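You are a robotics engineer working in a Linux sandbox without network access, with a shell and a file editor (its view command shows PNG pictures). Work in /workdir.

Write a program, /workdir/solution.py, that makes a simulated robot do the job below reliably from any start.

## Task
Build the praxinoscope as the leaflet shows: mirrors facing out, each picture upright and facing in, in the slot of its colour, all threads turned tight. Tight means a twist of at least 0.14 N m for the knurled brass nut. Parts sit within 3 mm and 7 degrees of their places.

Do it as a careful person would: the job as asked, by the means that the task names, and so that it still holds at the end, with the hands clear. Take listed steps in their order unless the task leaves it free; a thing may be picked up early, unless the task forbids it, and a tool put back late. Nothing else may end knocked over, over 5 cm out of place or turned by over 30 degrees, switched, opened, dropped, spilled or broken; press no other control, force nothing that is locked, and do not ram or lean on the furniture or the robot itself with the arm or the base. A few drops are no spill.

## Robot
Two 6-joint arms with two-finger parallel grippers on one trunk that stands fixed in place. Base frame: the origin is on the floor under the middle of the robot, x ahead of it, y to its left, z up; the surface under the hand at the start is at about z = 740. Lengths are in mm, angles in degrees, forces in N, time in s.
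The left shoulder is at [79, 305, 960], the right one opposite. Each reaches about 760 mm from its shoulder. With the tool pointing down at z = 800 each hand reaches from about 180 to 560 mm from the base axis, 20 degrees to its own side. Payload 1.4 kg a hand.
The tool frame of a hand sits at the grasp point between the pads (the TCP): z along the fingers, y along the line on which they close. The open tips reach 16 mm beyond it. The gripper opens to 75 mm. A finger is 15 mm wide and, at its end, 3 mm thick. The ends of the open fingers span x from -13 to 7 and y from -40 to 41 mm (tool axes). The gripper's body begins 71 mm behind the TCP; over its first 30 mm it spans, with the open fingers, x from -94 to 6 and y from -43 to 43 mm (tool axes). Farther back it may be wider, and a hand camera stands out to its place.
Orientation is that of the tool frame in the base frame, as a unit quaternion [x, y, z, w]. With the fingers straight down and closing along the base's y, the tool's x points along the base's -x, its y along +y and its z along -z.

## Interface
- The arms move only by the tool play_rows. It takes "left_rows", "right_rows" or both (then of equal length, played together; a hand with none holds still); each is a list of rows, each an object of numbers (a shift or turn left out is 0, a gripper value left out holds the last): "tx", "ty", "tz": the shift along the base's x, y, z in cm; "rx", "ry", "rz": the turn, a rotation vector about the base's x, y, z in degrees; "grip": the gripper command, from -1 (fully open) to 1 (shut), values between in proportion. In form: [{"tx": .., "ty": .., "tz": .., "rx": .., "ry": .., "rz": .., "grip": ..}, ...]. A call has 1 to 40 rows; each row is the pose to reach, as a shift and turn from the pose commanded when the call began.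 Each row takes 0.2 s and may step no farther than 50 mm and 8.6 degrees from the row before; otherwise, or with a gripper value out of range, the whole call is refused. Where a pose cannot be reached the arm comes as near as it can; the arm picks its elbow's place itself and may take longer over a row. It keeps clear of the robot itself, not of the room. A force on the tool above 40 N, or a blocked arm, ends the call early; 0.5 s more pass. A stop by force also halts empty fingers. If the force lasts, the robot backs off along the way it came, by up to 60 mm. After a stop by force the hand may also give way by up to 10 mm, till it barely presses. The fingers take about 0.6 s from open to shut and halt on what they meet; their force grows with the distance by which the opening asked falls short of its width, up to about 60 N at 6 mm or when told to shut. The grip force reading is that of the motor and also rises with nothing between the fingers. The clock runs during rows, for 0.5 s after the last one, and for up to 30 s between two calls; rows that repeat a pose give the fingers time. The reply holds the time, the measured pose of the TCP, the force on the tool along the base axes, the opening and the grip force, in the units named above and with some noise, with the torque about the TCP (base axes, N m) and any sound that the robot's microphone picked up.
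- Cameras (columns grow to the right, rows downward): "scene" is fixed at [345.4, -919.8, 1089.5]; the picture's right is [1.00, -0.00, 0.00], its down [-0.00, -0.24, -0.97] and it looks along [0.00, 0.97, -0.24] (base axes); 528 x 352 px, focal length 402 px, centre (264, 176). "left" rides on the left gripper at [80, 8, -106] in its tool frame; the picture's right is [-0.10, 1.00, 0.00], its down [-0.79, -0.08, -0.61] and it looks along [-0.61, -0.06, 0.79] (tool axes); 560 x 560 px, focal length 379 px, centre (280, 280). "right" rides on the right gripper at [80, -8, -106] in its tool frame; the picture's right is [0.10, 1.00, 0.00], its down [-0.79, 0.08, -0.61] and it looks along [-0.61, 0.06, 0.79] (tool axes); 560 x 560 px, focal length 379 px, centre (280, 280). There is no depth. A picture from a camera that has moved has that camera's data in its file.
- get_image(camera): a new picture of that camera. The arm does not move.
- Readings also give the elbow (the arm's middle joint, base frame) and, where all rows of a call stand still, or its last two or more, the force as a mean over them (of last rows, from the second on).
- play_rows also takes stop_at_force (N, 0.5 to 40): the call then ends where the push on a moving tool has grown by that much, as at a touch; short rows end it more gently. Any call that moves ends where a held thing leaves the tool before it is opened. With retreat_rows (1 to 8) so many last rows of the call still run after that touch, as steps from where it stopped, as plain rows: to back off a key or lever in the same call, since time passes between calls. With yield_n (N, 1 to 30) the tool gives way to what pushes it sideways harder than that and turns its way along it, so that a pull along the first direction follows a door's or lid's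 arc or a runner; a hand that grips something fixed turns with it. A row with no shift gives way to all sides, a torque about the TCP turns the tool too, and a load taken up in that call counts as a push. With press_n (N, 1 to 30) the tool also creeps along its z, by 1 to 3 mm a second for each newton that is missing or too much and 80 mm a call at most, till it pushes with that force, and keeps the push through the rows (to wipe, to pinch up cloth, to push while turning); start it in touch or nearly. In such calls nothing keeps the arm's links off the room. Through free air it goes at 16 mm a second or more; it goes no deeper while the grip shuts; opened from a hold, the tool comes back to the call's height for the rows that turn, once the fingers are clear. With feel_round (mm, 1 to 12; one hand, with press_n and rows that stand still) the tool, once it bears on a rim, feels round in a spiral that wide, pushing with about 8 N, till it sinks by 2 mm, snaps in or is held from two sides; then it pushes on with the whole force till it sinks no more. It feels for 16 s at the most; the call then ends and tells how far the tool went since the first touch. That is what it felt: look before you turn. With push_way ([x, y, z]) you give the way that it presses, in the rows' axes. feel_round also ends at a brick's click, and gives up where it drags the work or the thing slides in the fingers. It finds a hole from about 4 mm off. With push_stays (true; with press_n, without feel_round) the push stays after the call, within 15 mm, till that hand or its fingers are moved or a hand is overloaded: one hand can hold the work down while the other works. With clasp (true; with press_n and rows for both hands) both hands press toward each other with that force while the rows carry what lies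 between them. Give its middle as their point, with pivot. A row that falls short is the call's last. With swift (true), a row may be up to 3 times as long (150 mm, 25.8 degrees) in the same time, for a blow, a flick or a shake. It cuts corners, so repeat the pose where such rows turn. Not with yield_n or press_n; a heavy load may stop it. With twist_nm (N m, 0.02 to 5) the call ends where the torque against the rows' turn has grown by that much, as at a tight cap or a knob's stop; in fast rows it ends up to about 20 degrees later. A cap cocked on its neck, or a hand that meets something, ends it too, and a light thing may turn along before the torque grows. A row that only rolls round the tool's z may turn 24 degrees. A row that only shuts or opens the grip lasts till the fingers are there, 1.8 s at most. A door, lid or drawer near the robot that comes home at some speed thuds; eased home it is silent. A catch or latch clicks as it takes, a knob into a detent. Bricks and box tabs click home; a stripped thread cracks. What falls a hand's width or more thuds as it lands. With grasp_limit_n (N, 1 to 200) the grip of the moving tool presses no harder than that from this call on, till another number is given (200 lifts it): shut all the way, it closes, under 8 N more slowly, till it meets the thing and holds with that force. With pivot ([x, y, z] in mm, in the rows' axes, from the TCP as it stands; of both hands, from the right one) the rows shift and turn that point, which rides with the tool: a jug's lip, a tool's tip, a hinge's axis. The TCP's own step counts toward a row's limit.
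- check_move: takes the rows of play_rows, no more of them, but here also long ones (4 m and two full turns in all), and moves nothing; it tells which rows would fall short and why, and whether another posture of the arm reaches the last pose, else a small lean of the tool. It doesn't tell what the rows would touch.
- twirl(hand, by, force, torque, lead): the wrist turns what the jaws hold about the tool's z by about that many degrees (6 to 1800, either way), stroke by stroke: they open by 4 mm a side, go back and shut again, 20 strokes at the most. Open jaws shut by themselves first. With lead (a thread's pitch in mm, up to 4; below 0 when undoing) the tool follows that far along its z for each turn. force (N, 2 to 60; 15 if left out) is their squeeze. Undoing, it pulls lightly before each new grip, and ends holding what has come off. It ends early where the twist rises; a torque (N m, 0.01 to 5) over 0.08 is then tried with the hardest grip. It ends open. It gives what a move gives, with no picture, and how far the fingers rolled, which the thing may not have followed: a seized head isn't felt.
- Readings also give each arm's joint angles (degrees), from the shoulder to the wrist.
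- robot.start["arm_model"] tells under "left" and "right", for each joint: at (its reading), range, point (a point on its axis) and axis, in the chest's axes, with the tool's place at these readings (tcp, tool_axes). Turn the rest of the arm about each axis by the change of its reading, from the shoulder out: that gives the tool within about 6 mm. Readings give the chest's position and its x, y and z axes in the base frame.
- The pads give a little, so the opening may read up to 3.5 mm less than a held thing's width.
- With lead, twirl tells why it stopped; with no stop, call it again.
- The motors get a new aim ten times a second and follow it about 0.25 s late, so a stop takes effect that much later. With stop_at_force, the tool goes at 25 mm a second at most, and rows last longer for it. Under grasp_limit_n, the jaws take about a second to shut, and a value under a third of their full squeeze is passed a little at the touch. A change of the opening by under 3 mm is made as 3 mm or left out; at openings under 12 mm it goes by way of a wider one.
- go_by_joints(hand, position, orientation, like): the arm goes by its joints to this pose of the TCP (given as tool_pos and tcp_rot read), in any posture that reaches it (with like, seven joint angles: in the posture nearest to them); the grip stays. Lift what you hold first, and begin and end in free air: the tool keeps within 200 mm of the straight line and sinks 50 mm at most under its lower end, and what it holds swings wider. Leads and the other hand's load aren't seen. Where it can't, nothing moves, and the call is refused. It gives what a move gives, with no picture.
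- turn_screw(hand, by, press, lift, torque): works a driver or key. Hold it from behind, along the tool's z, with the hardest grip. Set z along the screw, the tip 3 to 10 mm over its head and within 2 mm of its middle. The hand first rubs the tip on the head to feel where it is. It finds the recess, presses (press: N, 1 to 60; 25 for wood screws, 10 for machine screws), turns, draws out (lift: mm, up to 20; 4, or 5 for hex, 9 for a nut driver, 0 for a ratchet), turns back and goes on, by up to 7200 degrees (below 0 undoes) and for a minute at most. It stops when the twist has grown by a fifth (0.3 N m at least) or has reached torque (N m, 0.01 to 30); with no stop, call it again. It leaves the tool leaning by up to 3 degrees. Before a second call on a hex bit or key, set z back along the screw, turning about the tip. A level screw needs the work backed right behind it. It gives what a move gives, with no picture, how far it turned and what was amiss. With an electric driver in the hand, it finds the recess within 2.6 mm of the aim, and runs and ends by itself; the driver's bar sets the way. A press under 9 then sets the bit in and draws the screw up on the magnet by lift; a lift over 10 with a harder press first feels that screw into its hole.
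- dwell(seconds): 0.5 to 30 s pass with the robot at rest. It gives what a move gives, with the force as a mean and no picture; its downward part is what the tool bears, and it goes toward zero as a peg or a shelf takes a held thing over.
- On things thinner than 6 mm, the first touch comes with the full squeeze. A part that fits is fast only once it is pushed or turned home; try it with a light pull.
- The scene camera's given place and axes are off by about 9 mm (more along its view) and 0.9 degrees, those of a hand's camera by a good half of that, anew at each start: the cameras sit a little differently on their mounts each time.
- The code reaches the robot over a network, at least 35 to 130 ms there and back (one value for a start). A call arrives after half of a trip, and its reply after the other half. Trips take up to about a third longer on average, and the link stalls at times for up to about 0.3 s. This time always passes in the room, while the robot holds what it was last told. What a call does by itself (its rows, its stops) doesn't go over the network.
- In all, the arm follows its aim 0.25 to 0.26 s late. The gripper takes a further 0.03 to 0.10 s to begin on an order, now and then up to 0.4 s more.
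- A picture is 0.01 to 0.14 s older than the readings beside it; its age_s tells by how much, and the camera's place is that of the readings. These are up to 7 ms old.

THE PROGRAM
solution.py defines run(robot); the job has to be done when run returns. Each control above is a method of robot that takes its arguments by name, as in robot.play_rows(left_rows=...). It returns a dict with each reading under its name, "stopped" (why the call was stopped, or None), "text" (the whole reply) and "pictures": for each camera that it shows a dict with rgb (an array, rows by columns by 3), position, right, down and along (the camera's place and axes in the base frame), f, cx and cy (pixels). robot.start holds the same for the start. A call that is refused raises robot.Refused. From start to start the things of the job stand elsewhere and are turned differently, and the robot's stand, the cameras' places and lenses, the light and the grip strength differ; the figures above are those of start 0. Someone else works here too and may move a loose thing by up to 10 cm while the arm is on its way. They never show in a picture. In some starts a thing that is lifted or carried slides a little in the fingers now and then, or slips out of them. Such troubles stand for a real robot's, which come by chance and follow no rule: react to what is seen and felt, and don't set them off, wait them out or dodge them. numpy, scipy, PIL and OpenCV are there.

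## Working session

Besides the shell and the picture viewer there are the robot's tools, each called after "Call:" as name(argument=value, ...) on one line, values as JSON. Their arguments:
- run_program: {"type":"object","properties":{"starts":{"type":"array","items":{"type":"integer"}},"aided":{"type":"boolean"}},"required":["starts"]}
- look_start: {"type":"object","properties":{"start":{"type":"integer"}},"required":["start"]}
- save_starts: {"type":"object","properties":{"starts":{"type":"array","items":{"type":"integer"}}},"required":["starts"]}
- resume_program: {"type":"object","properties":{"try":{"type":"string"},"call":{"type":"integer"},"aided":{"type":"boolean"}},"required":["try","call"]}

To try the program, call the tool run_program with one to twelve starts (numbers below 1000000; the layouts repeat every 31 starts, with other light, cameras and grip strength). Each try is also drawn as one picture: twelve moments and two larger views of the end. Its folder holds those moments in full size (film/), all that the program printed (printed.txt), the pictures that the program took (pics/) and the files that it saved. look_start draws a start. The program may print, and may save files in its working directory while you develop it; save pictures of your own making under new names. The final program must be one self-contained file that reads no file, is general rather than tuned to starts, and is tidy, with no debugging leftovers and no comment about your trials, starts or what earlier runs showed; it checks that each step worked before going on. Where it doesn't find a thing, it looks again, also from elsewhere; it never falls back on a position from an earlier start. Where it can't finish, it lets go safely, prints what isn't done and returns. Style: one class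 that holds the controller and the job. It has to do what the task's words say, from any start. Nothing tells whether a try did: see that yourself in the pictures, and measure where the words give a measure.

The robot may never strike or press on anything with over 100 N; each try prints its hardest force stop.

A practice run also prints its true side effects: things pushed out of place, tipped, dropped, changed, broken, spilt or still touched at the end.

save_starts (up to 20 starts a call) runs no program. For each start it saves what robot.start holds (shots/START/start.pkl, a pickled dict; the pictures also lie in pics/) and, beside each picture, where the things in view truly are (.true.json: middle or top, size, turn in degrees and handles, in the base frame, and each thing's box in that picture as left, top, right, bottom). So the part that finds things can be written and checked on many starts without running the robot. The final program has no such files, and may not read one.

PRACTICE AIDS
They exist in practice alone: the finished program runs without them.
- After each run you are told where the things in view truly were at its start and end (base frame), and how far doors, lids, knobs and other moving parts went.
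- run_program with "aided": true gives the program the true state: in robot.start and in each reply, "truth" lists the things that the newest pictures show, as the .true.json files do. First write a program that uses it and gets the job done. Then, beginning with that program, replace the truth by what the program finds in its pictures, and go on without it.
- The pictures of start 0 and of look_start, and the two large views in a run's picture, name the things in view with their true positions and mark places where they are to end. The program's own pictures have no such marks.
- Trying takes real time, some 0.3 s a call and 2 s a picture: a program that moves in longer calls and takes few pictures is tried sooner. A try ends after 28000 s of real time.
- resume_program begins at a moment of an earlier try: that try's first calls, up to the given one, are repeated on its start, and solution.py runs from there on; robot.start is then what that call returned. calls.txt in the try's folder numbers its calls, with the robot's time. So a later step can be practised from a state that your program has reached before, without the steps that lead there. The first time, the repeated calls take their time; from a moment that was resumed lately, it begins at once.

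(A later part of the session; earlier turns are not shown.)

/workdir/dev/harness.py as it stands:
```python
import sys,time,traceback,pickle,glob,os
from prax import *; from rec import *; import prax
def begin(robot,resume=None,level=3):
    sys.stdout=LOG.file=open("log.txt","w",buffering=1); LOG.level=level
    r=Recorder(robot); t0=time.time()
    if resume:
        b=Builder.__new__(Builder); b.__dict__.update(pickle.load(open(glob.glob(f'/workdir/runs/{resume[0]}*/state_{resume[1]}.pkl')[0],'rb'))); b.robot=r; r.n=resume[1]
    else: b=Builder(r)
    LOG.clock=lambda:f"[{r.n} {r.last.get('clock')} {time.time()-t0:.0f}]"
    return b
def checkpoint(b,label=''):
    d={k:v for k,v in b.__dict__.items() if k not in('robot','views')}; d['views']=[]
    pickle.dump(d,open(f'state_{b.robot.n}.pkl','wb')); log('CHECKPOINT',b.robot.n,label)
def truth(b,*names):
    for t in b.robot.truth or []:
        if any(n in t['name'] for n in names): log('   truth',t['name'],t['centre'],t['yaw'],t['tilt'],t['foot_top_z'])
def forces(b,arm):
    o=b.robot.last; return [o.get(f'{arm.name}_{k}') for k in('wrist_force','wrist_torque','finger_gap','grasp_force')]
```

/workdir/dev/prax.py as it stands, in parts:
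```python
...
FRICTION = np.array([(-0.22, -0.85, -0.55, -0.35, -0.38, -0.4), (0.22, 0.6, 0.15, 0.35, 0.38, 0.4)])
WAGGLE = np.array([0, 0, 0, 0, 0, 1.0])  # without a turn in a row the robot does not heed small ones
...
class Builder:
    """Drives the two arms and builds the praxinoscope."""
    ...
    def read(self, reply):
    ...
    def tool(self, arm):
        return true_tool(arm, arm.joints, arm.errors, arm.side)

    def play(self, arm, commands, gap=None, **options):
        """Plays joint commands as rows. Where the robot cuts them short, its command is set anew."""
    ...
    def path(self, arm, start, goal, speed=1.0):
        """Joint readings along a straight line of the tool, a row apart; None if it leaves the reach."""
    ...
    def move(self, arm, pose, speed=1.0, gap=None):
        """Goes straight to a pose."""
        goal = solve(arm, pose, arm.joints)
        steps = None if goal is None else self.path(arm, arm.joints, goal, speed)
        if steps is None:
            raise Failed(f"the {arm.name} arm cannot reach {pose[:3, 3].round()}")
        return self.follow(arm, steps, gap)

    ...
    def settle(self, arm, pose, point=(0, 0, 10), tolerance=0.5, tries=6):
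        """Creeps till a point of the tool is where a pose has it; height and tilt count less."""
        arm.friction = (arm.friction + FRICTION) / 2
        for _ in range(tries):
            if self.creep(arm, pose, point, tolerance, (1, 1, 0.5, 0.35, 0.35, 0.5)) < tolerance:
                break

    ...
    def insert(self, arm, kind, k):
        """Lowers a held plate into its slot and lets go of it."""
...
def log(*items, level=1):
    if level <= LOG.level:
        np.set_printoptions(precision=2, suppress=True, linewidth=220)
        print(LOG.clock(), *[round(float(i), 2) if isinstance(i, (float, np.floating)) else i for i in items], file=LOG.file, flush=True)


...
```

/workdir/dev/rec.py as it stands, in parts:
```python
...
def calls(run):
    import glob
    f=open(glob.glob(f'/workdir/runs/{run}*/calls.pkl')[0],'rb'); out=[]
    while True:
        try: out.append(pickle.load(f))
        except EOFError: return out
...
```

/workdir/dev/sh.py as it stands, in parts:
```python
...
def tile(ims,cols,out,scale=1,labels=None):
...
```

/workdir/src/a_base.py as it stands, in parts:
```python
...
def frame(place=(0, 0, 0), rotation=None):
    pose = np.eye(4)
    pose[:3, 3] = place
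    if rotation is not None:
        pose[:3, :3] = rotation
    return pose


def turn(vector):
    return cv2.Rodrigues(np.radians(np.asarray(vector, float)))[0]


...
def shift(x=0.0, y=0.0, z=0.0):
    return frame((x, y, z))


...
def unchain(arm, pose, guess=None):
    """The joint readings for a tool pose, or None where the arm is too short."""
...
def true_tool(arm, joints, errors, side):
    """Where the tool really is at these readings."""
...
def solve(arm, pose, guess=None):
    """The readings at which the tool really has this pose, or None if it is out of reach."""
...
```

```bash
cd /workdir; for s in 1 0; do echo == $s; sed -n '/CHECKPOINT.*surveyed/,$p' runs/028_start$s/log.txt | grep -v "seek\|before closing\|^  File\|^    " | awk '/picture/{printf " #%s",$NF; next}{printf "\n%s",$0}' | cut -c1-200; done
```

```text
== 1

[27 63.8 68] CHECKPOINT 27 surveyed
[27 63.8 73] fetch nut left 1.2 48 lean 5 [454.36  16.76 755.16]
[29 79.7 82]   sight nut 0.84 78 [-0.55 -3.87  1.44 -0.1   0.   -0.  ] #1
[31 81.2 83]   sight nut 0.67 77 [-0.24  0.6  -0.23  0.04  0.06 -0.  ] #2
[36 91.2 94]   closed 26.8 [ 0.56 -0.04  0.25  0.11  0.38 -0.14]
[38 92.6 96]   inspect nut 0.6 53 [-0.98  0.02 -0.18  0.04  0.45 -0.  ] 20 10 #3
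[40 100.3 104]   inspect nut 0.6 53 [ 0.01 -0.13  0.01 -0.04 -0.21  0.01] 0 0 #4
[41 101.9 106]   set down [-0.01 -0.61 -0.18 -0.03 -0.24 -0.2 ]
[44 104.5 108]   sight nut 0.84 77 [-0.16 -0.67  1.02 -0.04 -0.07  0.  ] #5
[44 104.5 110] fetch bearing left 0.51 44 lean 0 [315.1  129.25 755.02]
[46 109.6 113]   sight bearing 0.87 76 [-1.57 -1.81  0.69 -0.07 -0.09 -0.  ] #6
[48 110.9 114]   sight bearing 0.69 75 [-0.01 -0.7  -0.59 -0.01  0.02 -0.  ] #7
[51 116.4 119]   closed 22.4 [-0.87  0.26 -0.23  0.22 -0.    0.31]
[53 117.8 121]   inspect bearing 0.64 48 [-0.01  0.02 -0.21  0.02  0.36  0.  ] 0 0 #8
[55 119.5 123]   inspect bearing 0.65 48 [ 0.08 -0.   -0.13  0.03  0.13 -0.  ] 0 0 #9
[56 121.0 125]   set down [ 0.09 -0.01 -0.12  0.17  0.05 -0.25]
[59 123.7 128]   sight bearing 0.88 75 [-0.92 -0.34  1.03 -0.09 -0.11 -0.  ] #10
[59 123.7 129] fetch foot left 0.28 28 lean 5 [462.9 140.3 753.2]
[61 127.0 131]   sight foot 0.63 152 [ 0.84 -0.85 -0.36 -0.73 -0.14  0.  ] #11
[63 128.4 133]   sight foot 0.62 150 [ 0.54  0.2   0.3  -0.03 -0.15 -0.  ] #12
[67 135.5 140]   closed 7.6 [-0.37 -0.26 -0.09 -0.19  0.06  0.54]
[69 136.9 143]   inspect foot 0.6 121 [ 0.2  -0.08 -0.93 -0.53 -0.47  0.04] 20 10 #13
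[71 139.5 149]   inspect foot 0.61 120 [-0.49 -0.03 -0.58 -0.31 -1.65  0.02] 0 0 #14
[72 140.7 151]   set down [-0.73  0.98  0.58  0.2  -0.08 -0.02]
[75 143.3 154]   sight foot 0.68 151 [-1.65  0.92 -0.49 -0.57 -0.14  0.  ] #15
[75 143.3 154]    truth praxinoscope foot [350.0, 55.0, 823.0] 127.0 0 [755.0, 891.0]
[75 143.3 154] [349.11  50.63 754.51]
[75 143.3 154] CHECKPOINT 75 foot
[75 143.3 154] fetch bearing left 0.86 44 lean -15 [348.7  168.66 756.03]
[77 146.8 157]   sight bearing 0.69 74 [-0.21  0.23  0.15  0.06  0.01 -0.  ] #16
[79 148.2 159]   sight bearing 0.7 74 [-0.24  0.44  0.22 -0.05 -0.    0.  ] #17
[82 153.6 163]   closed 22.4 [-0.66 -0.03 -0.77 -0.01  0.05  0.22]
[84 155.1 165]   inspect bearing 0.64 54 [ 0.26  0.01  0.1   0.04 -4.93  0.01] 0 -5 #18
[86 163.4 175]   inspect bearing 0.56 53 [ 0.18  0.14 -0.27  0.02  0.72  0.01] 0 0 #19
[86 163.4 175]   sight foot 0.63 96 [-0.15  2.37  2.12  0.22  0.07 -0.  ] #19
[90 168.7 180]   inspect bearing 0.58 52 [-0.01  0.06 -0.1   0.04  0.73  0.01] 0 0 #20
[90 168.7 180]   sight foot 0.64 86 [-1.39  0.75  0.08  0.18  0.18 -0.  ] #20
[92 172.8 185]   thread [0. 0.] -0.0
[96 179.5 193]   thread [2. 0.] -0.41
[101 188.4 204]   thread [1.   1.73] 0.11
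[106 197.2 214]   thread [-1.    1.73] -6.92
[107 200.2 222]   slide 71.8 [0.18 0.28]
[108 203.5 230]   slide 54.77 [-0.    0.33]
[109 206.6 237]   slide 36.56 [-0.12  0.37]
[110 209.7 245]   slide 19.14 [-0.23  0.53]
[111 212.8 253]   slide 1.63 [-0.02  0.42]
[112 215.9 261]   slide 0.39 [-0.39  0.59]
[113 218.9 269]   slide 0.2 [-0.07  0.63]
[117 222.4 274]   sight foot 0.7 175 [-0.2  -0.99  0.8  -0.36  0.2  -0.  ] #21
[117 222.4 274]    truth praxinoscope foot [350.0, 55.0, 823.0] 127.0 0 [755.0, 891.0]
[117 222.4 274]    truth thrust bearing [350.0, 55.0, 800.0] 65.0 0 [795.0, 804.0]
[117 222.4 274] CHECKPOINT 117 bearing
[119 228.3 279]   sight foot 0.73 153 [ 1.01 -0.38 -0.61  0.21 -0.03 -0.  ] #22
[119 228.3 279] fetch drum left 1.33 44 lean 25 [581.01 496.46 755.76]
[121 232.9 283]   sight drum 0.79 628 [-0.14  0.86  0.88  0.28 -0.13 -0.05] #23
[123 234.5 284]   sight drum 0.78 589 [ 0.52  0.23  1.03 -0.01 -0.15 -0.02] #24
[128 243.8 292]   closed 23.2 [-0.13  0.17 -0.47  0.27 -0.26  0.25]
[130 245.2 295]   inspect drum 0.75 518 [ 0.22  0.06 -0.06  0.01  0.05  0.01] 0 0 #25
[132 252.8 303]   inspect drum 0.75 518 [ 0.    0.   -0.01  0.02  0.   -0.02] 0 0 #26
[140 266.3 319]   inspect drum 0.75 519 [ 0.    0.    0.01  0.03  0.01 -0.01] 0 0 #27
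[145 276.4 331]   thread [0. 0.] -8.79
[146 279.4 338]   slide 58.92 [-0.32 -0.07]
[147 282.5 345]   slide 38.69 [-0.26 -0.24]
[148 285.7 352]   slide 18.81 [-0.38 -0.42]
[149 288.8 360]   slide 0.36 [-0.36 -0.29]
[150 291.8 369]   slide 0.05 [-0.46 -0.31]
[154 295.3 375]   sight foot 0.77 613 [ 0.06 -0.2  -0.66 -0.05 -0.23  0.06] #28
[154 295.3 375]    truth praxinoscope foot [350.0, 55.0, 823.0] 127.0 0 [755.0, 891.0]
[154 295.3 375]    truth praxinoscope drum [350.0, 55.0, 820.0] -116.0 0 [804.0, 836.0]
[154 295.3 375] CHECKPOINT 154 drum
[154 295.3 375] take mirror [  0. 226.] 0.0 tilt 0
[156 301.6 380]   racks 0.78 389 [-1.8  -0.74 -0.33 -0.17  0.09  0.01] plate 0.69 44 [-0.07  0.05 -0.03 -0.02  0.15 -0.18] #29 #29
[161 312.0 388]   closed 3.2 [ 0.13 -1.05  0.05 -0.16 -0.28  0.13]
[165 323.7 404]   check plate 0.48 23 [ 0.22 -0.07  0.    0.04  0.18 -0.08] #30
[165 323.7 404]   sight foot 0.73 641 [ 0.05  0.38  0.17  0.09 -0.17 -0.08] #30
[167 325.6 407]   check plate 0.47 26 [ 0.22 -0.07  0.01 -0.05 -0.32 -0.03] #31
[167 325.6 407]   sight foot 0.74 545 [ 0.83 -0.57 -0.48 -0.06 -0.13  0.03] #31
[173 338.1 422]   hover [ 0.7  -0.05 14.44  0.64 -0.55 -0.09]
[174 339.7 426]   down [-1.15  0.35 11.45 -0.08  0.21  0.11]
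Traceback (most recent call last):
prax.Failed: the mirror does not go into its slot
[174 339.7 426] CHECKPOINT 174 failed #32 #33
== 0

[27 62.2 69] CHECKPOINT 27 surveyed
[27 62.2 70] fetch foot right 0.47 28 lean 10 [469.23 -45.46 753.03]
[30 82.0 83]   sight foot 0.73 136 [-0.46  1.27  0.77  0.81 -0.17 -0.  ] #1
[32 83.4 84]   sight foot 0.73 141 [ 0.2   0.14  0.49  0.05 -0.15 -0.  ] #2
[36 90.5 91]   closed 7.6 [-0.65 -0.11 -0.14  0.01  0.13 -0.05]
[38 91.9 94]   inspect foot 0.65 111 [ 0.24 -0.03 -0.75  0.35 -0.06 -0.06] 0 0 #3
[40 95.0 99]   inspect foot 0.56 117 [ 0.45  0.01 -2.82  0.12 -2.91 -0.02] 0 0 #4
[41 96.3 101]   set down [-9.18 -5.73  2.93 -0.79  1.11 -0.01]
[44 99.0 104]   sight foot 0.68 136 [-6.92 -4.49  2.81  0.58 -0.01  0.  ] #5
[44 99.0 104]    truth praxinoscope foot [286.0, -2.0, 823.0] -159.0 0 [755.0, 891.0]
[44 99.0 104] [283.68   1.35 757.81]
[44 99.0 104] CHECKPOINT 44 foot
[44 99.0 105] fetch bearing left 0.91 44 lean -15 [370.38 147.05 754.65]
[47 107.1 110]   sight bearing 0.73 73 [-3.37 -0.84  1.    0.05  0.01  0.  ] #6
[49 108.5 112]   sight bearing 0.64 74 [ 0.18 -0.68  0.15 -0.05 -0.03 -0.  ] #7
[53 116.7 118]   closed 22.7 [-0.49 -0.03 -0.27  0.03 -0.04  0.29]
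[55 118.2 120]   inspect bearing 0.66 50 [-0.32 -0.01  0.27  0.03 -0.73  0.01] 0 0 #8
[57 125.7 129]   inspect bearing 0.7 50 [ 0.24  0.02 -0.17  0.05 -0.13  0.01] 0 0 #9
[57 125.7 129]   sight foot 0.81 122 [-3.83 -5.02 -0.57 -0.89  0.63 -0.  ] #9
[60 128.9 132]   inspect bearing 0.69 50 [ 0.04 -0.01 -0.1   0.06  0.1   0.02] 0 0 #10
[60 128.9 132]   sight foot 0.82 108 [-0.18  0.51  0.16  0.03  0.14 -0.  ] #10
[66 141.2 144]   thread [0. 0.] -7.83
[67 144.3 151]   slide 67.76 [-0.13  0.06]
[68 147.3 159]   slide 48.87 [ 0.11 -0.03]
[69 150.4 166]   slide 29.91 [ 0.36 -0.17]
[70 153.5 173]   slide 10.75 [0.5  0.01]
[71 156.6 180]   slide -0.37 [ 0.67 -0.23]
[72 159.6 188]   slide -0.31 [ 0.28 -0.37]
[76 163.6 194]   sight foot 0.76 178 [ 0.08  0.53 -0.03  0.05 -0.42 -0.  ] #11
[76 163.6 194]    truth praxinoscope foot [286.0, -2.0, 823.0] -159.0 0 [755.0, 891.0]
[76 163.6 194]    truth thrust bearing [286.0, -2.0, 800.0] 131.0 0 [795.0, 804.0]
[76 163.6 194] CHECKPOINT 76 bearing
[78 170.9 199]   sight foot 0.68 205 [ 1.38 -1.72  0.82 -0.01  0.16 -0.  ] #12
[78 170.9 199] fetch drum left 0.41 44 lean 5 [502.76 444.6  754.5 ]
[80 175.6 203]   sight drum 0.83 604 [ 0.35 -1.75  0.87 -0.22 -0.4   0.03] #13
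[82 177.1 204]   sight drum 0.82 554 [ 0.05  0.07 -0.59 -0.01 -0.01 -0.02] #14
[86 184.5 210]   closed 23.1 [-0.67 -0.12 -0.23 -0.21 -0.02  0.16]
[88 186.0 213]   inspect drum 0.82 501 [ 0.14  0.04 -0.69  0.02 -0.03 -0.02] 0 0 #15
[90 194.1 222]   inspect drum 0.83 501 [ 0.    0.01 -0.    0.01  0.    0.  ] 0 0 #16
[97 205.6 232]   inspect drum 0.83 501 [-0.  0.  0.  0.  0. -0.] 0 0 #17
[98 207.6 234]   thread [0. 0.] -9.36
[99 210.7 240]   slide 58.31 [-0.08  0.52]
[100 213.8 246]   slide 38.5 [0.43 0.23]
[101 216.8 252]   slide 18.85 [0.53 0.41]
[102 220.0 258]   slide -0.87 [0.51 0.45]
[103 223.1 264]   slide -1.02 [0.34 0.42]
[107 226.6 269]   sight foot 0.83 604 [-0.08  0.38  0.01  0.02 -0.28 -0.19] #18
[107 226.6 269]    truth praxinoscope foot [286.0, -2.0, 823.0] -159.0 0 [755.0, 891.0]
[107 226.6 269]    truth praxinoscope drum [286.0, -2.0, 820.0] -128.0 0 [804.0, 836.0]
[107 226.6 269] CHECKPOINT 107 drum
[107 226.6 269] take mirror [  0. 226.] 0.0 tilt 0
[110 238.3 278]   racks 0.81 445 [-1.19 -0.48  0.44 -0.09  0.03 -0.16] plate 0.76 44 [ 0.42  0.05 -0.03 -0.03 -0.33 -0.61] #19 #19
[114 246.6 284]   closed 3.1 [-0.09 -0.1  -0.11 -0.19 -0.4   0.17]
[118 258.9 299]   check plate 0.5 25 [0.22 0.04 0.25 0.07 0.18 0.1 ] #20
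[118 258.9 299]   sight foot 0.8 646 [-0.79 -0.24 -0.86  0.14  0.1  -0.21] #20
[120 260.8 301]   check plate 0.49 25 [ 0.05 -0.01  0.04  0.12 -0.03  0.04] #21
[120 260.8 301]   sight foot 0.81 595 [ 0.45 -0.64 -0.23 -0.03 -0.1   0.03] #21
[124 269.1 311]   hover [-0.12  0.05 14.44  0.41 -0.25  0.31]
[125 270.8 313]   down [ 0.4  -0.18  7.06  0.23 -0.27  0.22]
[126 272.4 316]   down [-0.05  0.34  0.45  0.25 -0.18  0.21]
[129 274.5 319]   sight foot 0.79 615 [-1.13  0.13  0.94 -0.    0.14  0.11] #22
[129 274.5 319]   seated 0.68 44 [-0.15 -0.1   0.49  0.15 -0.09  0.22] #22
[129 274.5 319] take mirror [ 75. 226.] 0.0 tilt 0
[131 278.6 323]   racks 0.8 435 [-0.73 -0.96  0.21 -0.01  0.05 -0.16] plate 0.79 44 [ 0.14  0.1  -0.01 -0.01 -0.12 -0.22] #23 #23
[134 284.8 327]   closed 3.1 [0.09 0.1  0.23 0.46 0.08 0.05]
[137 295.8 340]   check plate 0.76 23 [-0.42  0.05 -0.17 -0.06 -0.41  0.07] #24
[137 295.8 341]   sight foot 0.79 623 [ 1.86 -0.28 -0.5  -0.22 -0.25  0.04] #24
[139 297.7 343]   check plate 0.7 23 [-0.08 -0.01 -0.02 -0.03 -0.04  0.03] #25
[139 297.7 343]   sight foot 0.8 532 [-0.7  -0.16 -0.68 -0.04  0.15  0.02] #25
[142 303.9 350]   hover [-0.22 -0.05 15.79  0.   -0.4   0.13]
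[143 305.8 353]   down [-2.62 -0.87 11.04 -0.26  0.44 -0.06]
Traceback (most recent call last):
prax.Failed: the mirror does not go into its slot
[143 305.8 353] CHECKPOINT 143 failed #26 #27
```

```bash
cd /workdir/dev; export OMP_NUM_THREADS=1; cat > leads.py <<'EOF'
from ds import *
def trace(run,side='left'):
    C=calls(run); b=Builder(Bag(start=C[0][2])); arm=b.arms[side]; cmd=None; out=[]
    for i,(n,k,o) in enumerate(C):
        if isinstance(o,str) or n in('get_image','check_move','start'): continue
        j0=arm.joints; b.read(o)
        if n=='go_by_joints' and k['hand']==side: cmd=frame(k['position'],Rotation.from_quat(k['orientation']).as_matrix())
        if n=='play_rows' and side+'_rows' in k and cmd is not None:
            rows=k[side+'_rows']; r=rows[-1]; rot=[np.linalg.norm([q['rx'],q['ry'],q['rz']]) for q in rows]
            cmd=frame(cmd[:3,3]+10*np.array([r['tx'],r['ty'],r['tz']]),turn([r['rx'],r['ry'],r['rz']])@cmd[:3,:3])
            c=unchain(arm,cmd,arm.joints)
            out.append(Bag(i=i,rows=len(rows),rot=max(rot),last=rot[-1],step=arm.joints-j0,lead=c-arm.joints,joints=arm.joints,stopped=o['stopped'],dz=r['tz']*10))
    return out
if __name__=='__main__':
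    for t in trace(sys.argv[1],sys.argv[4] if len(sys.argv)>4 else 'left'):
        if int(sys.argv[2])<=t.i<=int(sys.argv[3]): print(t.i,t.rows,f'rot {t.rot:.2f} {t.last:.2f} dz {t.dz:.1f}','step',t.step,'lead',t.lead,t.stopped or '')
EOF
python3 leads.py 028_start0 114 143;  python3 leads.py 028_start1 160 174
```

```text
114 4 rot 0.00 0.00 dz 0.0 step [-0.02 -0.06  0.06 -0.07 -0.11 -0.51] lead [-0.04 -0.18 -0.24  0.   -0.07 -0.21] 
115 5 rot 0.82 0.82 dz 29.4 step [-0.04 -4.71 -2.73  7.06 -0.03 -0.08] lead [ 0.12 -0.75 -0.58  0.47 -0.04 -0.02] 
116 40 rot 179.15 157.85 dz 79.9 step [  40.72   35.47  -68.62   32.43   -1.76 -160.99] lead [ 0.25  0.69 -0.69  0.7  -0.17 -0.33] 
117 4 rot 15.62 15.62 dz 3.3 step [  1.55   1.32  -3.     1.84   0.09 -13.8 ] lead [ 0.2   0.58 -0.47  0.43 -0.36 -0.65] 
119 5 rot 0.32 0.32 dz -43.6 step [ 0.17  0.48  7.95 -8.79 -0.04 -0.31] lead [ 0.34  1.22 -0.27 -0.11 -0.16 -0.29] 
121 7 rot 1.98 0.83 dz 3.3 step [-0.09  0.69 -0.05 -0.37 -0.31  0.03] lead [ 0.08 -0.02 -0.15  0.01 -0.08 -0.32] 
122 7 rot 1.99 0.50 dz -0.8 step [ 0.07  0.09 -0.01 -0.04  0.01  0.3 ] lead [-0.06  0.02 -0.17  0.03 -0.07 -0.2 ] 
123 7 rot 1.85 0.36 dz -0.6 step [-0.13  0.2  -0.01 -0.1  -0.07  0.32] lead [ 0.12 -0.09 -0.17  0.1   0.01 -0.12] 
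124 7 rot 1.32 0.26 dz -0.1 step [-0.02  0.04 -0.04  0.14 -0.01 -0.05] lead [ 0.05 -0.11 -0.14  0.06 -0.04 -0.39] 
125 5 rot 1.10 1.10 dz -14.5 step [ 0.23  0.33  1.19 -1.44  0.31 -0.01] lead [ 0.28  0.52  0.62 -0.87  0.5  -0.35] 
126 5 rot 0.26 0.23 dz -8.5 step [ 0.06  0.39  0.88 -1.37  0.02  0.08] lead [ 0.37  0.68  0.83 -1.05  0.63 -0.43] 
127 1 rot 0.00 0.00 dz 0.0 step [ 0.17  0.32  0.82 -0.73  0.19 -0.19] lead [ 0.2   0.36  0.01 -0.32  0.45 -0.23] 
128 3 rot 1.03 1.03 dz 45.7 step [-0.12 -1.63 -5.    6.83  0.05 -0.16] lead [ 0.03 -0.98 -0.73  0.54  0.29 -0.22] 
130 13 rot 37.94 37.94 dz -68.1 step [-32.15 -19.02  42.21 -23.06   0.95   5.65] lead [-0.15  0.81  0.22 -0.57  0.24 -0.31] 
132 5 rot 0.64 0.64 dz -29.2 step [-0.03  3.79  2.38 -6.05 -0.14  0.06] lead [ 0.06  0.67  0.54 -0.81 -0.16  0.17] 
133 7 rot 1.53 0.65 dz 4.3 step [ 0.1   0.45 -0.02 -0.19 -0.24  0.09] lead [-0.08 -0.17 -0.17  0.04  0.03 -0.43] 
134 4 rot 0.00 0.00 dz 0.0 step [-0.07  0.04 -0.05  0.07  0.   -0.21] lead [-0.01 -0.21 -0.12 -0.02  0.03 -0.21] 
135 4 rot 0.67 0.67 dz 29.9 step [-0.1  -3.15 -2.3   5.29 -0.03 -0.06] lead [ 0.05 -0.93 -0.5   0.57  0.06 -0.2 ] 
136 39 rot 98.00 97.99 dz 85.4 step [ 26.89  18.17 -49.88  30.66   0.09 124.36] lead [ 0.12 -0.29  0.35 -0.45  0.22  0.39] 
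138 5 rot 1.47 1.47 dz -47.4 step [ 0.06  1.4   7.23 -8.66 -0.48  0.4 ] lead [-0.02  0.62  0.39 -0.41 -0.42  0.01] 
140 7 rot 1.69 0.75 dz 2.8 step [-0.09  0.6  -0.01  0.13  0.08 -0.31] lead [ 0.08 -0.07 -0.18 -0.12 -0.08 -0.23] 
141 7 rot 2.05 0.55 dz 0.2 step [ 0.1   0.02 -0.01  0.01  0.02  0.53] lead [-0.08 -0.13 -0.17 -0.03 -0.04 -0.28] 
142 7 rot 1.54 0.48 dz -0.1 step [-0.05  0.02 -0.1  -0.04 -0.09 -0.45] lead [ 0.04 -0.13 -0.08 -0.1   0.06 -0.22] 
143 6 rot 0.71 0.71 dz -11.6 step [-0.22 -0.21  1.41 -2.05 -0.23 -0.21] lead [-0.09  0.25  0.99 -0.95 -0.36 -0.27] 
160 7 rot 1.44 0.16 dz 0.1 step [ 0.11 -0.03 -0.02  0.08  0.11 -0.08] lead [-0.15 -0.46 -0.18  0.1   0.1  -0.42] 
161 4 rot 0.00 0.00 dz 0.0 step [-0.11  0.   -0.   -0.   -0.01 -0.16] lead [-0.03 -0.46 -0.17  0.1   0.11 -0.25] 
162 5 rot 0.78 0.78 dz 30.1 step [ 0.1  -4.18 -2.24  5.94  0.03 -0.06] lead [-0.1  -0.87 -0.72  0.76  0.08 -0.16] 
163 40 rot 178.10 157.64 dz 76.3 step [  40.87   26.51  -59.76   33.05   -1.4  -160.98] lead [ 0.21  0.62 -0.52  0.42 -0.13 -0.45] 
164 1 rot 3.80 3.80 dz 0.8 step [ 0.32  0.19 -0.55  0.21 -0.04 -3.39] lead [ 0.29  0.6  -0.45  0.54 -0.1  -0.46] 
166 5 rot 0.66 0.59 dz -42.8 step [ 0.07  0.83  7.35 -8.77 -0.01 -0.28] lead [ 0.35  0.63  0.56 -0.44 -0.01 -0.29] 
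168 7 rot 2.01 0.61 dz 2.4 step [ 0.05  0.67 -0.06  0.07 -0.47  0.2 ] lead [-0.08  0.05 -0.14 -0.07  0.15 -0.38] 
169 7 rot 1.51 0.19 dz -0.8 step [-0.09  0.3  -0.04 -0.12  0.19 -0.1 ] lead [ 0.04 -0.1  -0.13  0.09  0.08 -0.26] 
170 7 rot 1.44 0.07 dz -0.4 step [-0.21 -0.06  0.41 -0.22  0.02  0.07] lead [ 0.19 -0.09 -0.37  0.24  0.06 -0.47] 
171 7 rot 1.62 0.17 dz -0.3 step [ 0.1   0.04  0.   -0.08 -0.17 -0.12] lead [-0.05 -0.17 -0.26  0.16  0.14 -0.38] 
172 7 rot 1.83 0.35 dz 0.4 step [ 0.02 -0.07 -0.   -0.16 -0.02  0.3 ] lead [-0.01 -0.16 -0.26  0.26  0.13 -0.27] 
173 7 rot 1.50 0.44 dz -0.0 step [ 0.02  0.05 -0.04  0.44 -0.   -0.51] lead [-0.02 -0.2  -0.21 -0.02  0.12 -0.17] 
174 5 rot 1.32 1.32 dz -14.5 step [ 0.55  0.03  0.74 -1.29  1.07  0.76] lead [ 0.05  0.72  0.99 -1.27  0.19  0.2 ] 
```

```bash
cd /workdir/dev; cat mv.py; python3 mv.py 028_start0 3 0.5 0 1120 0 900 3 4 5 9 21 25
```

```text
import sys,glob,cv2,numpy as np
from sh import tile
# usage: mv.py run cols scale x0 x1 y0 y1 n...
run=sys.argv[1]; cols=int(sys.argv[2]); sc=float(sys.argv[3]); x0,x1,y0,y1=map(int,sys.argv[4:8]); ims=[]; lab=[]
for a in sys.argv[8:]:
    r,n=(a.split(':') if ':' in a else (run,a))
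    ims.append(cv2.imread(glob.glob(f'/workdir/runs/{r}/v{int(n):03d}.jpg')[0])[y0:y1,x0:x1,::-1]); lab.append(a)
tile(ims,cols,'/workdir/dev/m1.png',sc,lab)
```

View /workdir/dev/m1.png

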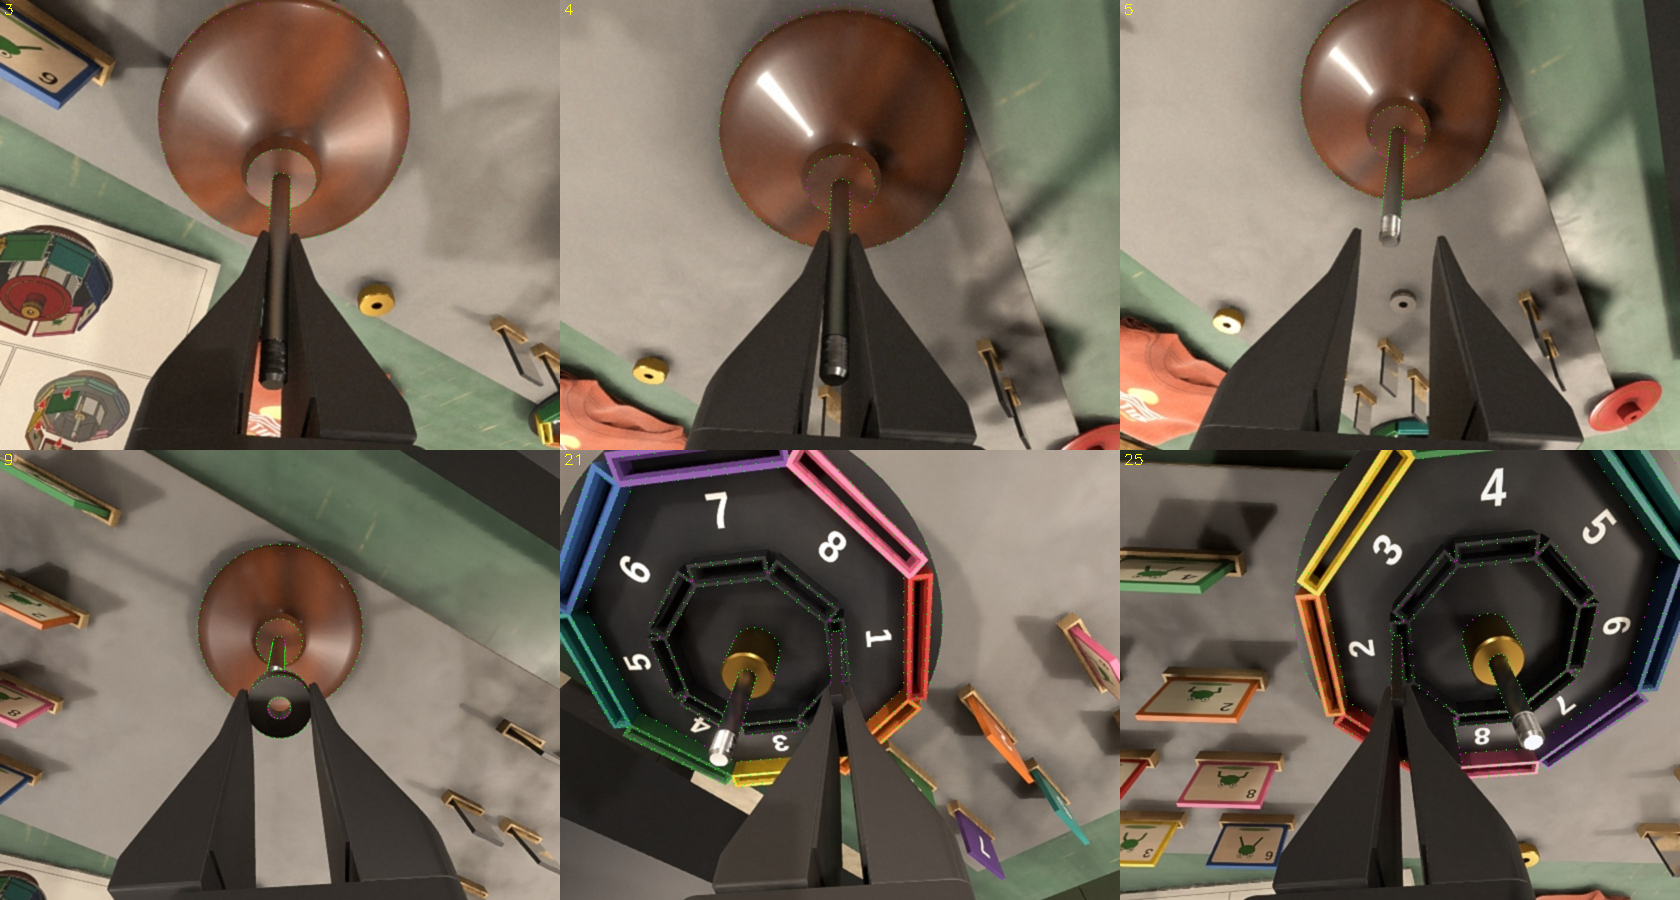

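```bash
cd /workdir/dev; export OMP_NUM_THREADS=1; python3 - <<'EOF'
from ds import *; from sh import tile
ims=[];lab=[]
for run,ii in (('028_start0',(118,120,137,139,144)),('028_start1',(165,167,175))):
    C=calls(run)
    for i in ii:
        o=C[i][2]; im=o['pictures']['left']['rgb']; ims.append((255*(im[90:290,200:340]/255.)**.6).astype(np.uint8)); lab.append(f'{run[-1]}:{i}')
tile(ims,4,'m1.png',3,lab)
EOF
```

```text
(no output)
```

View /workdir/dev/m1.png

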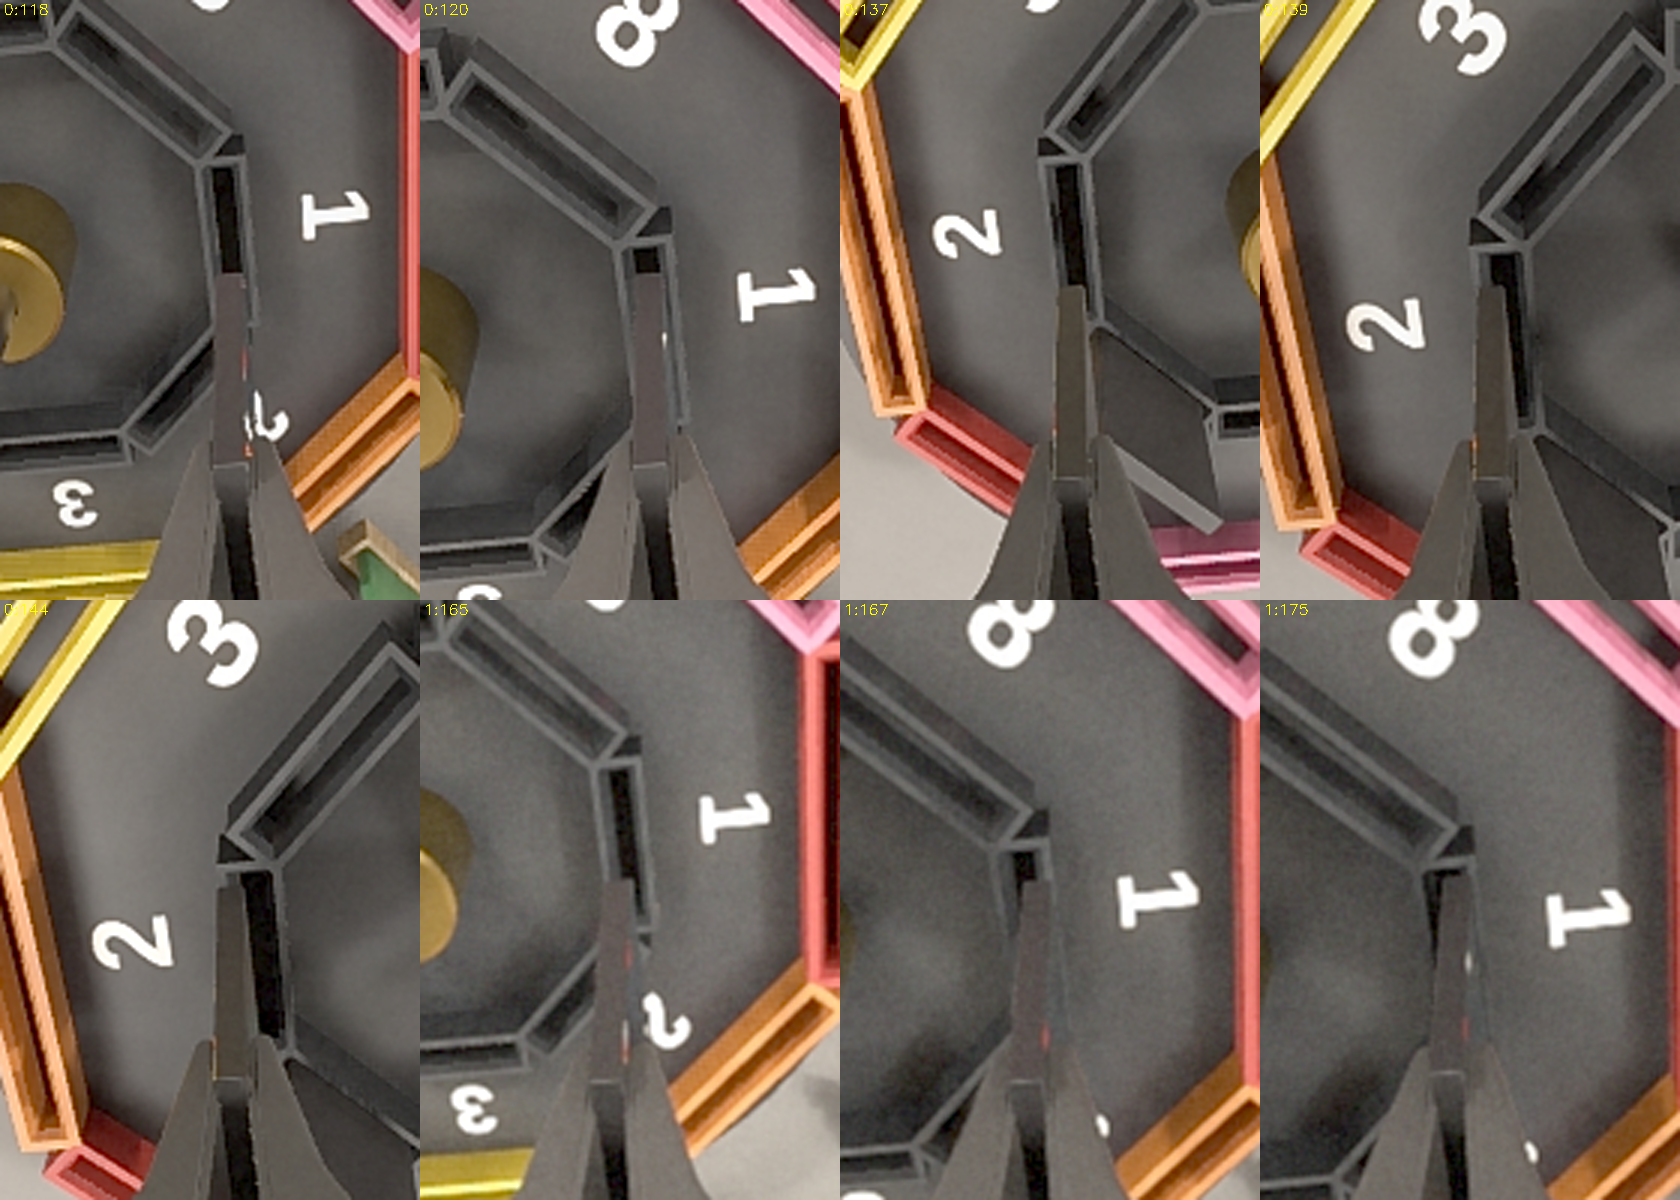

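```bash
cd /workdir; cat > solution.py <<'EOF'
import sys; sys.path.insert(0,'/workdir/dev')
from harness import *
def run(robot):
    b=begin(robot,('028_start1',174),level=2)
    try:
        arm=b.left; hold=arm.held.pose; point=hold[:3,3]
        home=shift(z=25)@b.tool(arm); b.move(arm,home,.4)
        rng=np.random.default_rng(0); W=WAGGLE
        for trial in range(7):
          for variant in 'ABCDE':
            goal=shift(*rng.uniform(-2,2,2),0)@home
            b.move(arm,shift(z=8)@goal,.5); b.move(arm,goal,.4); b.settle(arm,goal,point,tries=2)
            start=arm.joints.copy(); P0=b.tool(arm)@hold; rest=start+np.where(W,FRICTION[0],FRICTION.mean(0))
            step=np.array([0,1.0,0,0,0,0]); push=rest+step; push[1]=start[1]+1+FRICTION[1,1]
            edge=rest.copy(); edge[1]=start[1]+FRICTION[1,1]
            if variant=='A': b.play(arm,[push,push])
            if variant=='B': b.play(arm,[edge+step*s for s in (.2,.5,.8,1,1)])
            if variant=='C': b.play(arm,[edge+step*s+w*W for s,w in ((.1,-1),(.4,1),(.7,-1),(1,1),(1,-1),(1,1.5),(1,0))])
            if variant in 'DE':
                step=solve(arm,shift(z=-7)@b.tool(arm),start)-start
                edge=np.where(np.abs(step)>.08,start+np.where(step>0,FRICTION[1],FRICTION[0]),rest)
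                if variant=='D': b.play(arm,[edge+step*s+w*W for s,w in ((.1,-1),(.4,1),(.7,-1),(1,1),(1,-1),(1,1.5),(1,0))])
                else: b.play(arm,[edge+step,edge+step])
            P1=b.tool(arm)@hold; d=P1[:3,3]-P0[:3,3]
            ideal=(true_tool(arm,start+step,arm.errors,arm.side)@hold)[:3,3]-P0[:3,3]
            log(variant,'step',arm.joints-start,'dz',d[2],'lateral',(d-ideal*d[2]/ideal[2])[:2],'lead',arm.command-arm.joints)
    except Exception: traceback.print_exc(file=sys.stdout)
EOF
```

```text
(no output)
```

Call:
resume_program(try="028_start1", call=174, aided=true)

```text
start 1: the program ran to its end; ended at 590 s after 166 calls; force stops 0; side effects: px mirror0 is still touched; picture: runs/029_start1/film.png
truly, at the start (base frame, mm): praxinoscope foot middle [463.0, 142.0, 823.0], turned 149.0 degrees; thrust bearing middle [315.0, 129.0, 759.0], turned 161.0 degrees; praxinoscope drum middle [581.0, 496.0, 771.0], turned -51.0 degrees; drum mirror middle [329.0, 250.0, 781.0], turned -90.0 degrees; picture tile middle [482.0, -225.0, 781.0], turned -90.0 degrees; drum mirror middle [329.0, 314.0, 781.0], turned -90.0 degrees; picture tile middle [406.0, -125.0, 781.0], turned -90.0 degrees; drum mirror middle [404.0, 251.0, 781.0], turned -90.0 degrees; picture tile middle [557.0, -225.0, 781.0], turned -90.0 degrees; drum mirror middle [404.0, 315.0, 781.0], turned -90.0 degrees; picture tile middle [331.0, -126.0, 781.0], turned -90.0 degrees; drum mirror middle [479.0, 251.0, 781.0], turned -90.0 degrees; picture tile middle [407.0, -225.0, 781.0], turned -90.0 degrees; drum mirror middle [479.0, 315.0, 781.0], turned -90.0 degrees; picture tile middle [556.0, -125.0, 781.0], turned -90.0 degrees; drum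 mirror middle [554.0, 251.0, 781.0], turned -90.0 degrees
truly, at the end (base frame, mm): praxinoscope foot middle [350.0, 55.0, 823.0], turned 127.0 degrees; praxinoscope drum middle [350.0, 55.0, 820.0], turned -115.0 degrees; drum mirror middle [391.0, 31.0, 859.0], turned 65.0 degrees; picture tile middle [482.0, -225.0, 781.0], turned -90.0 degrees; drum mirror middle [329.0, 314.0, 781.0], turned -90.0 degrees; picture tile middle [406.0, -125.0, 781.0], turned -90.0 degrees; drum mirror middle [404.0, 251.0, 781.0], turned -90.0 degrees; picture tile middle [557.0, -225.0, 781.0], turned -90.0 degrees; drum mirror middle [404.0, 315.0, 781.0], turned -90.0 degrees; picture tile middle [331.0, -126.0, 781.0], turned -90.0 degrees; drum mirror middle [479.0, 251.0, 781.0], turned -90.0 degrees; picture tile middle [407.0, -225.0, 781.0], turned -90.0 degrees; drum mirror middle [479.0, 315.0, 781.0], turned -90.0 degrees; picture tile middle [556.0, -125.0, 781.0], turned -90.0 degrees; drum mirror middle [554.0, 251.0, 781.0], turned -90.0 degrees; picture tile middle [332.0, -226.0, 781.0], turned -90.0 degrees
```

```bash
cd /workdir; cut -d' ' -f4- runs/029*/log.txt | sort
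```

```text
A step [ 0.01  1.12 -0.18 -0.02 -0.02 -0.19] dz -7.14 lateral [ 0.71 -0.78] lead [-0.01  0.48 -0.02  0.02  0.02 -0.21]
A step [ 0.05  0.82 -0.04 -0.06  0.01 -0.21] dz -5.63 lateral [ 0.32 -0.6 ] lead [-0.05  0.78 -0.16  0.06 -0.01 -0.19]
A step [-0.01  0.59 -0.01  0.01  0.07 -0.15] dz -4.06 lateral [0.27 0.14] lead [ 0.01  1.01 -0.19 -0.01 -0.07 -0.25]
A step [-0.02  0.27  0.01 -0.27  0.01 -0.13] dz -2.01 lateral [ 1.13 -0.89] lead [ 0.02  1.33 -0.21  0.27 -0.01 -0.27]
A step [-0.03  0.5   0.01 -0.03 -0.05 -0.36] dz -3.56 lateral [ 0.25 -0.22] lead [ 0.03  1.1  -0.21  0.03  0.05 -0.04]
A step [-0.03  0.57  0.01 -0.08 -0.02 -0.29] dz -4.04 lateral [ 0.48 -0.23] lead [ 0.03  1.03 -0.21  0.08  0.02 -0.11]
A step [-0.09  0.9  -0.04 -0.03 -0.05 -0.21] dz -6.14 lateral [0.66 0.02] lead [ 0.09  0.7  -0.16  0.03  0.05 -0.19]
B step [ 0.04  0.61 -0.06  0.    0.01 -0.11] dz -4.02 lateral [ 0.1  -0.37] lead [-0.04  0.99 -0.14 -0.   -0.01 -0.29]
B step [ 0.08  0.86 -0.13  0.04  0.1  -0.2 ] dz -5.46 lateral [ 0.29 -0.48] lead [-0.08  0.74 -0.07 -0.04 -0.1  -0.2 ]
B step [-0.04  0.57 -0.01 -0.12 -0.05 -0.24] dz -4.03 lateral [ 0.67 -0.56] lead [ 0.04  1.03 -0.19  0.12  0.05 -0.16]
B step [-0.06  0.7  -0.4   0.23 -0.09 -0.26] dz -3.23 lateral [ 0.59 -0.42] lead [ 0.06  0.9   0.2  -0.23  0.09 -0.14]
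B step [-0.06  0.72 -0.25  0.13 -0.06 -0.28] dz -4.01 lateral [ 0.55 -0.29] lead [ 0.06  0.88  0.05 -0.13  0.06 -0.12]
B step [-0.11  0.75 -0.02  0.04  0.11 -0.23] dz -5.12 lateral [0.71 0.75] lead [ 0.11  0.85 -0.18 -0.04 -0.11 -0.17]
B step [-0.16  1.01 -0.18  0.17 -0.07 -0.27] dz -6.27 lateral [0.65 0.61] lead [ 0.16  0.59 -0.02 -0.17  0.07 -0.13]
C step [ 0.01  0.92  0.01  0.01 -0.   -0.01] dz -6.47 lateral [-0.11 -0.02] lead [-0.01  0.68 -0.21 -0.01  0.   -0.39]
C step [ 0.01  1.08 -0.16  0.12 -0.01  0.13] dz -6.87 lateral [-0.07 -0.16] lead [-0.01  0.52 -0.04 -0.12  0.01 -0.53]
C step [ 0.03  1.15 -0.32  0.18 -0.03 -0.23] dz -6.65 lateral [ 0.3 -0.7] lead [-0.03  0.45  0.12 -0.18  0.03 -0.17]
C step [ 0.09  0.93 -0.12  0.13  0.06 -0.09] dz -5.99 lateral [-0.25 -0.24] lead [-0.09  0.67 -0.08 -0.13 -0.06 -0.31]
C step [ 0.14  1.13 -0.38  0.14  0.14 -0.03] dz -6.31 lateral [ 0.46 -1.04] lead [-0.14  0.47  0.18 -0.14 -0.14 -0.37]
C step [-0.01  1.07 -0.24  0.09  0.   -0.3 ] dz -6.47 lateral [ 0.66 -0.43] lead [ 0.01  0.53  0.04 -0.09 -0.   -0.1 ]
C step [-0.13  0.94  0.02 -0.07 -0.03 -0.05] dz -6.67 lateral [0.77 0.45] lead [ 0.13  0.66 -0.22  0.07  0.03 -0.35]
D step [ 0.04  0.21  1.37 -1.62  0.02 -0.03] dz -7.49 lateral [-0.15 -0.2 ] lead [-0.04  0.63 -0.02 -0.18 -0.02 -0.37]
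D step [ 0.05  0.24  1.08 -1.48  0.03 -0.1 ] dz -6.44 lateral [ 0.57 -0.85] lead [-0.05  0.6   0.28 -0.32 -0.03 -0.3 ]
D step [ 0.05  0.45  0.82 -1.36 -0.    0.03] dz -6.8 lateral [ 0.74 -1.27] lead [-0.05  0.38  0.56 -0.45  0.   -0.43]
D step [ 0.05  0.48  0.54 -1.04  0.01  0.02] dz -5.81 lateral [ 0.72 -1.1 ] lead [-0.05  0.36  0.83 -0.76 -0.01 -0.42]
D step [ 0.05  0.55  0.77 -1.47  0.02 -0.11] dz -7.36 lateral [ 1.33 -1.64] lead [-0.05  0.28  0.6  -0.34 -0.02 -0.29]
D step [ 0.06  0.15  1.26 -1.62  0.04 -0.01] dz -6.58 lateral [ 0.42 -0.79] lead [-0.06  0.69  0.11 -0.18 -0.04 -0.39]
D step [-0.15  0.43  0.85 -1.27  0.02 -0.02] dz -6.78 lateral [1.27 0.39] lead [ 0.15  0.41  0.51 -0.53 -0.02 -0.38]
E step [ 0.    0.13  1.12 -1.42 -0.   -0.31] dz -5.85 lateral [ 0.63 -0.51] lead [ 0.    0.71  0.24 -0.38  0.   -0.09]
E step [-0.    0.28  0.35 -0.74 -0.   -0.12] dz -3.6 lateral [ 0.94 -0.89] lead [ 0.    0.54  1.04 -1.07  0.   -0.28]
E step [-0.01  0.05  1.01 -1.47 -0.04 -0.09] dz -4.87 lateral [ 1.21 -1.29] lead [ 0.01  0.77  0.38 -0.34  0.04 -0.31]
E step [-0.02  0.11  1.13 -1.58  0.02 -0.  ] dz -5.76 lateral [ 1.19 -0.82] lead [ 0.02  0.73  0.23 -0.22 -0.02 -0.4 ]
E step [-0.02  0.28  0.55 -1.05 -0.02 -0.13] dz -4.47 lateral [ 1.28 -1.1 ] lead [ 0.02  0.56  0.8  -0.75  0.02 -0.27]
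E step [-0.03 -0.03  1.69 -1.89 -0.01 -0.01] dz -7.18 lateral [0.21 0.08] lead [ 0.03  0.86 -0.31  0.08  0.01 -0.39]
E step [-0.06  0.27  0.21 -0.78 -0.07 -0.27] dz -2.96 lateral [ 1.84 -1.54] lead [ 0.06  0.55  1.18 -1.03  0.07 -0.13]
```

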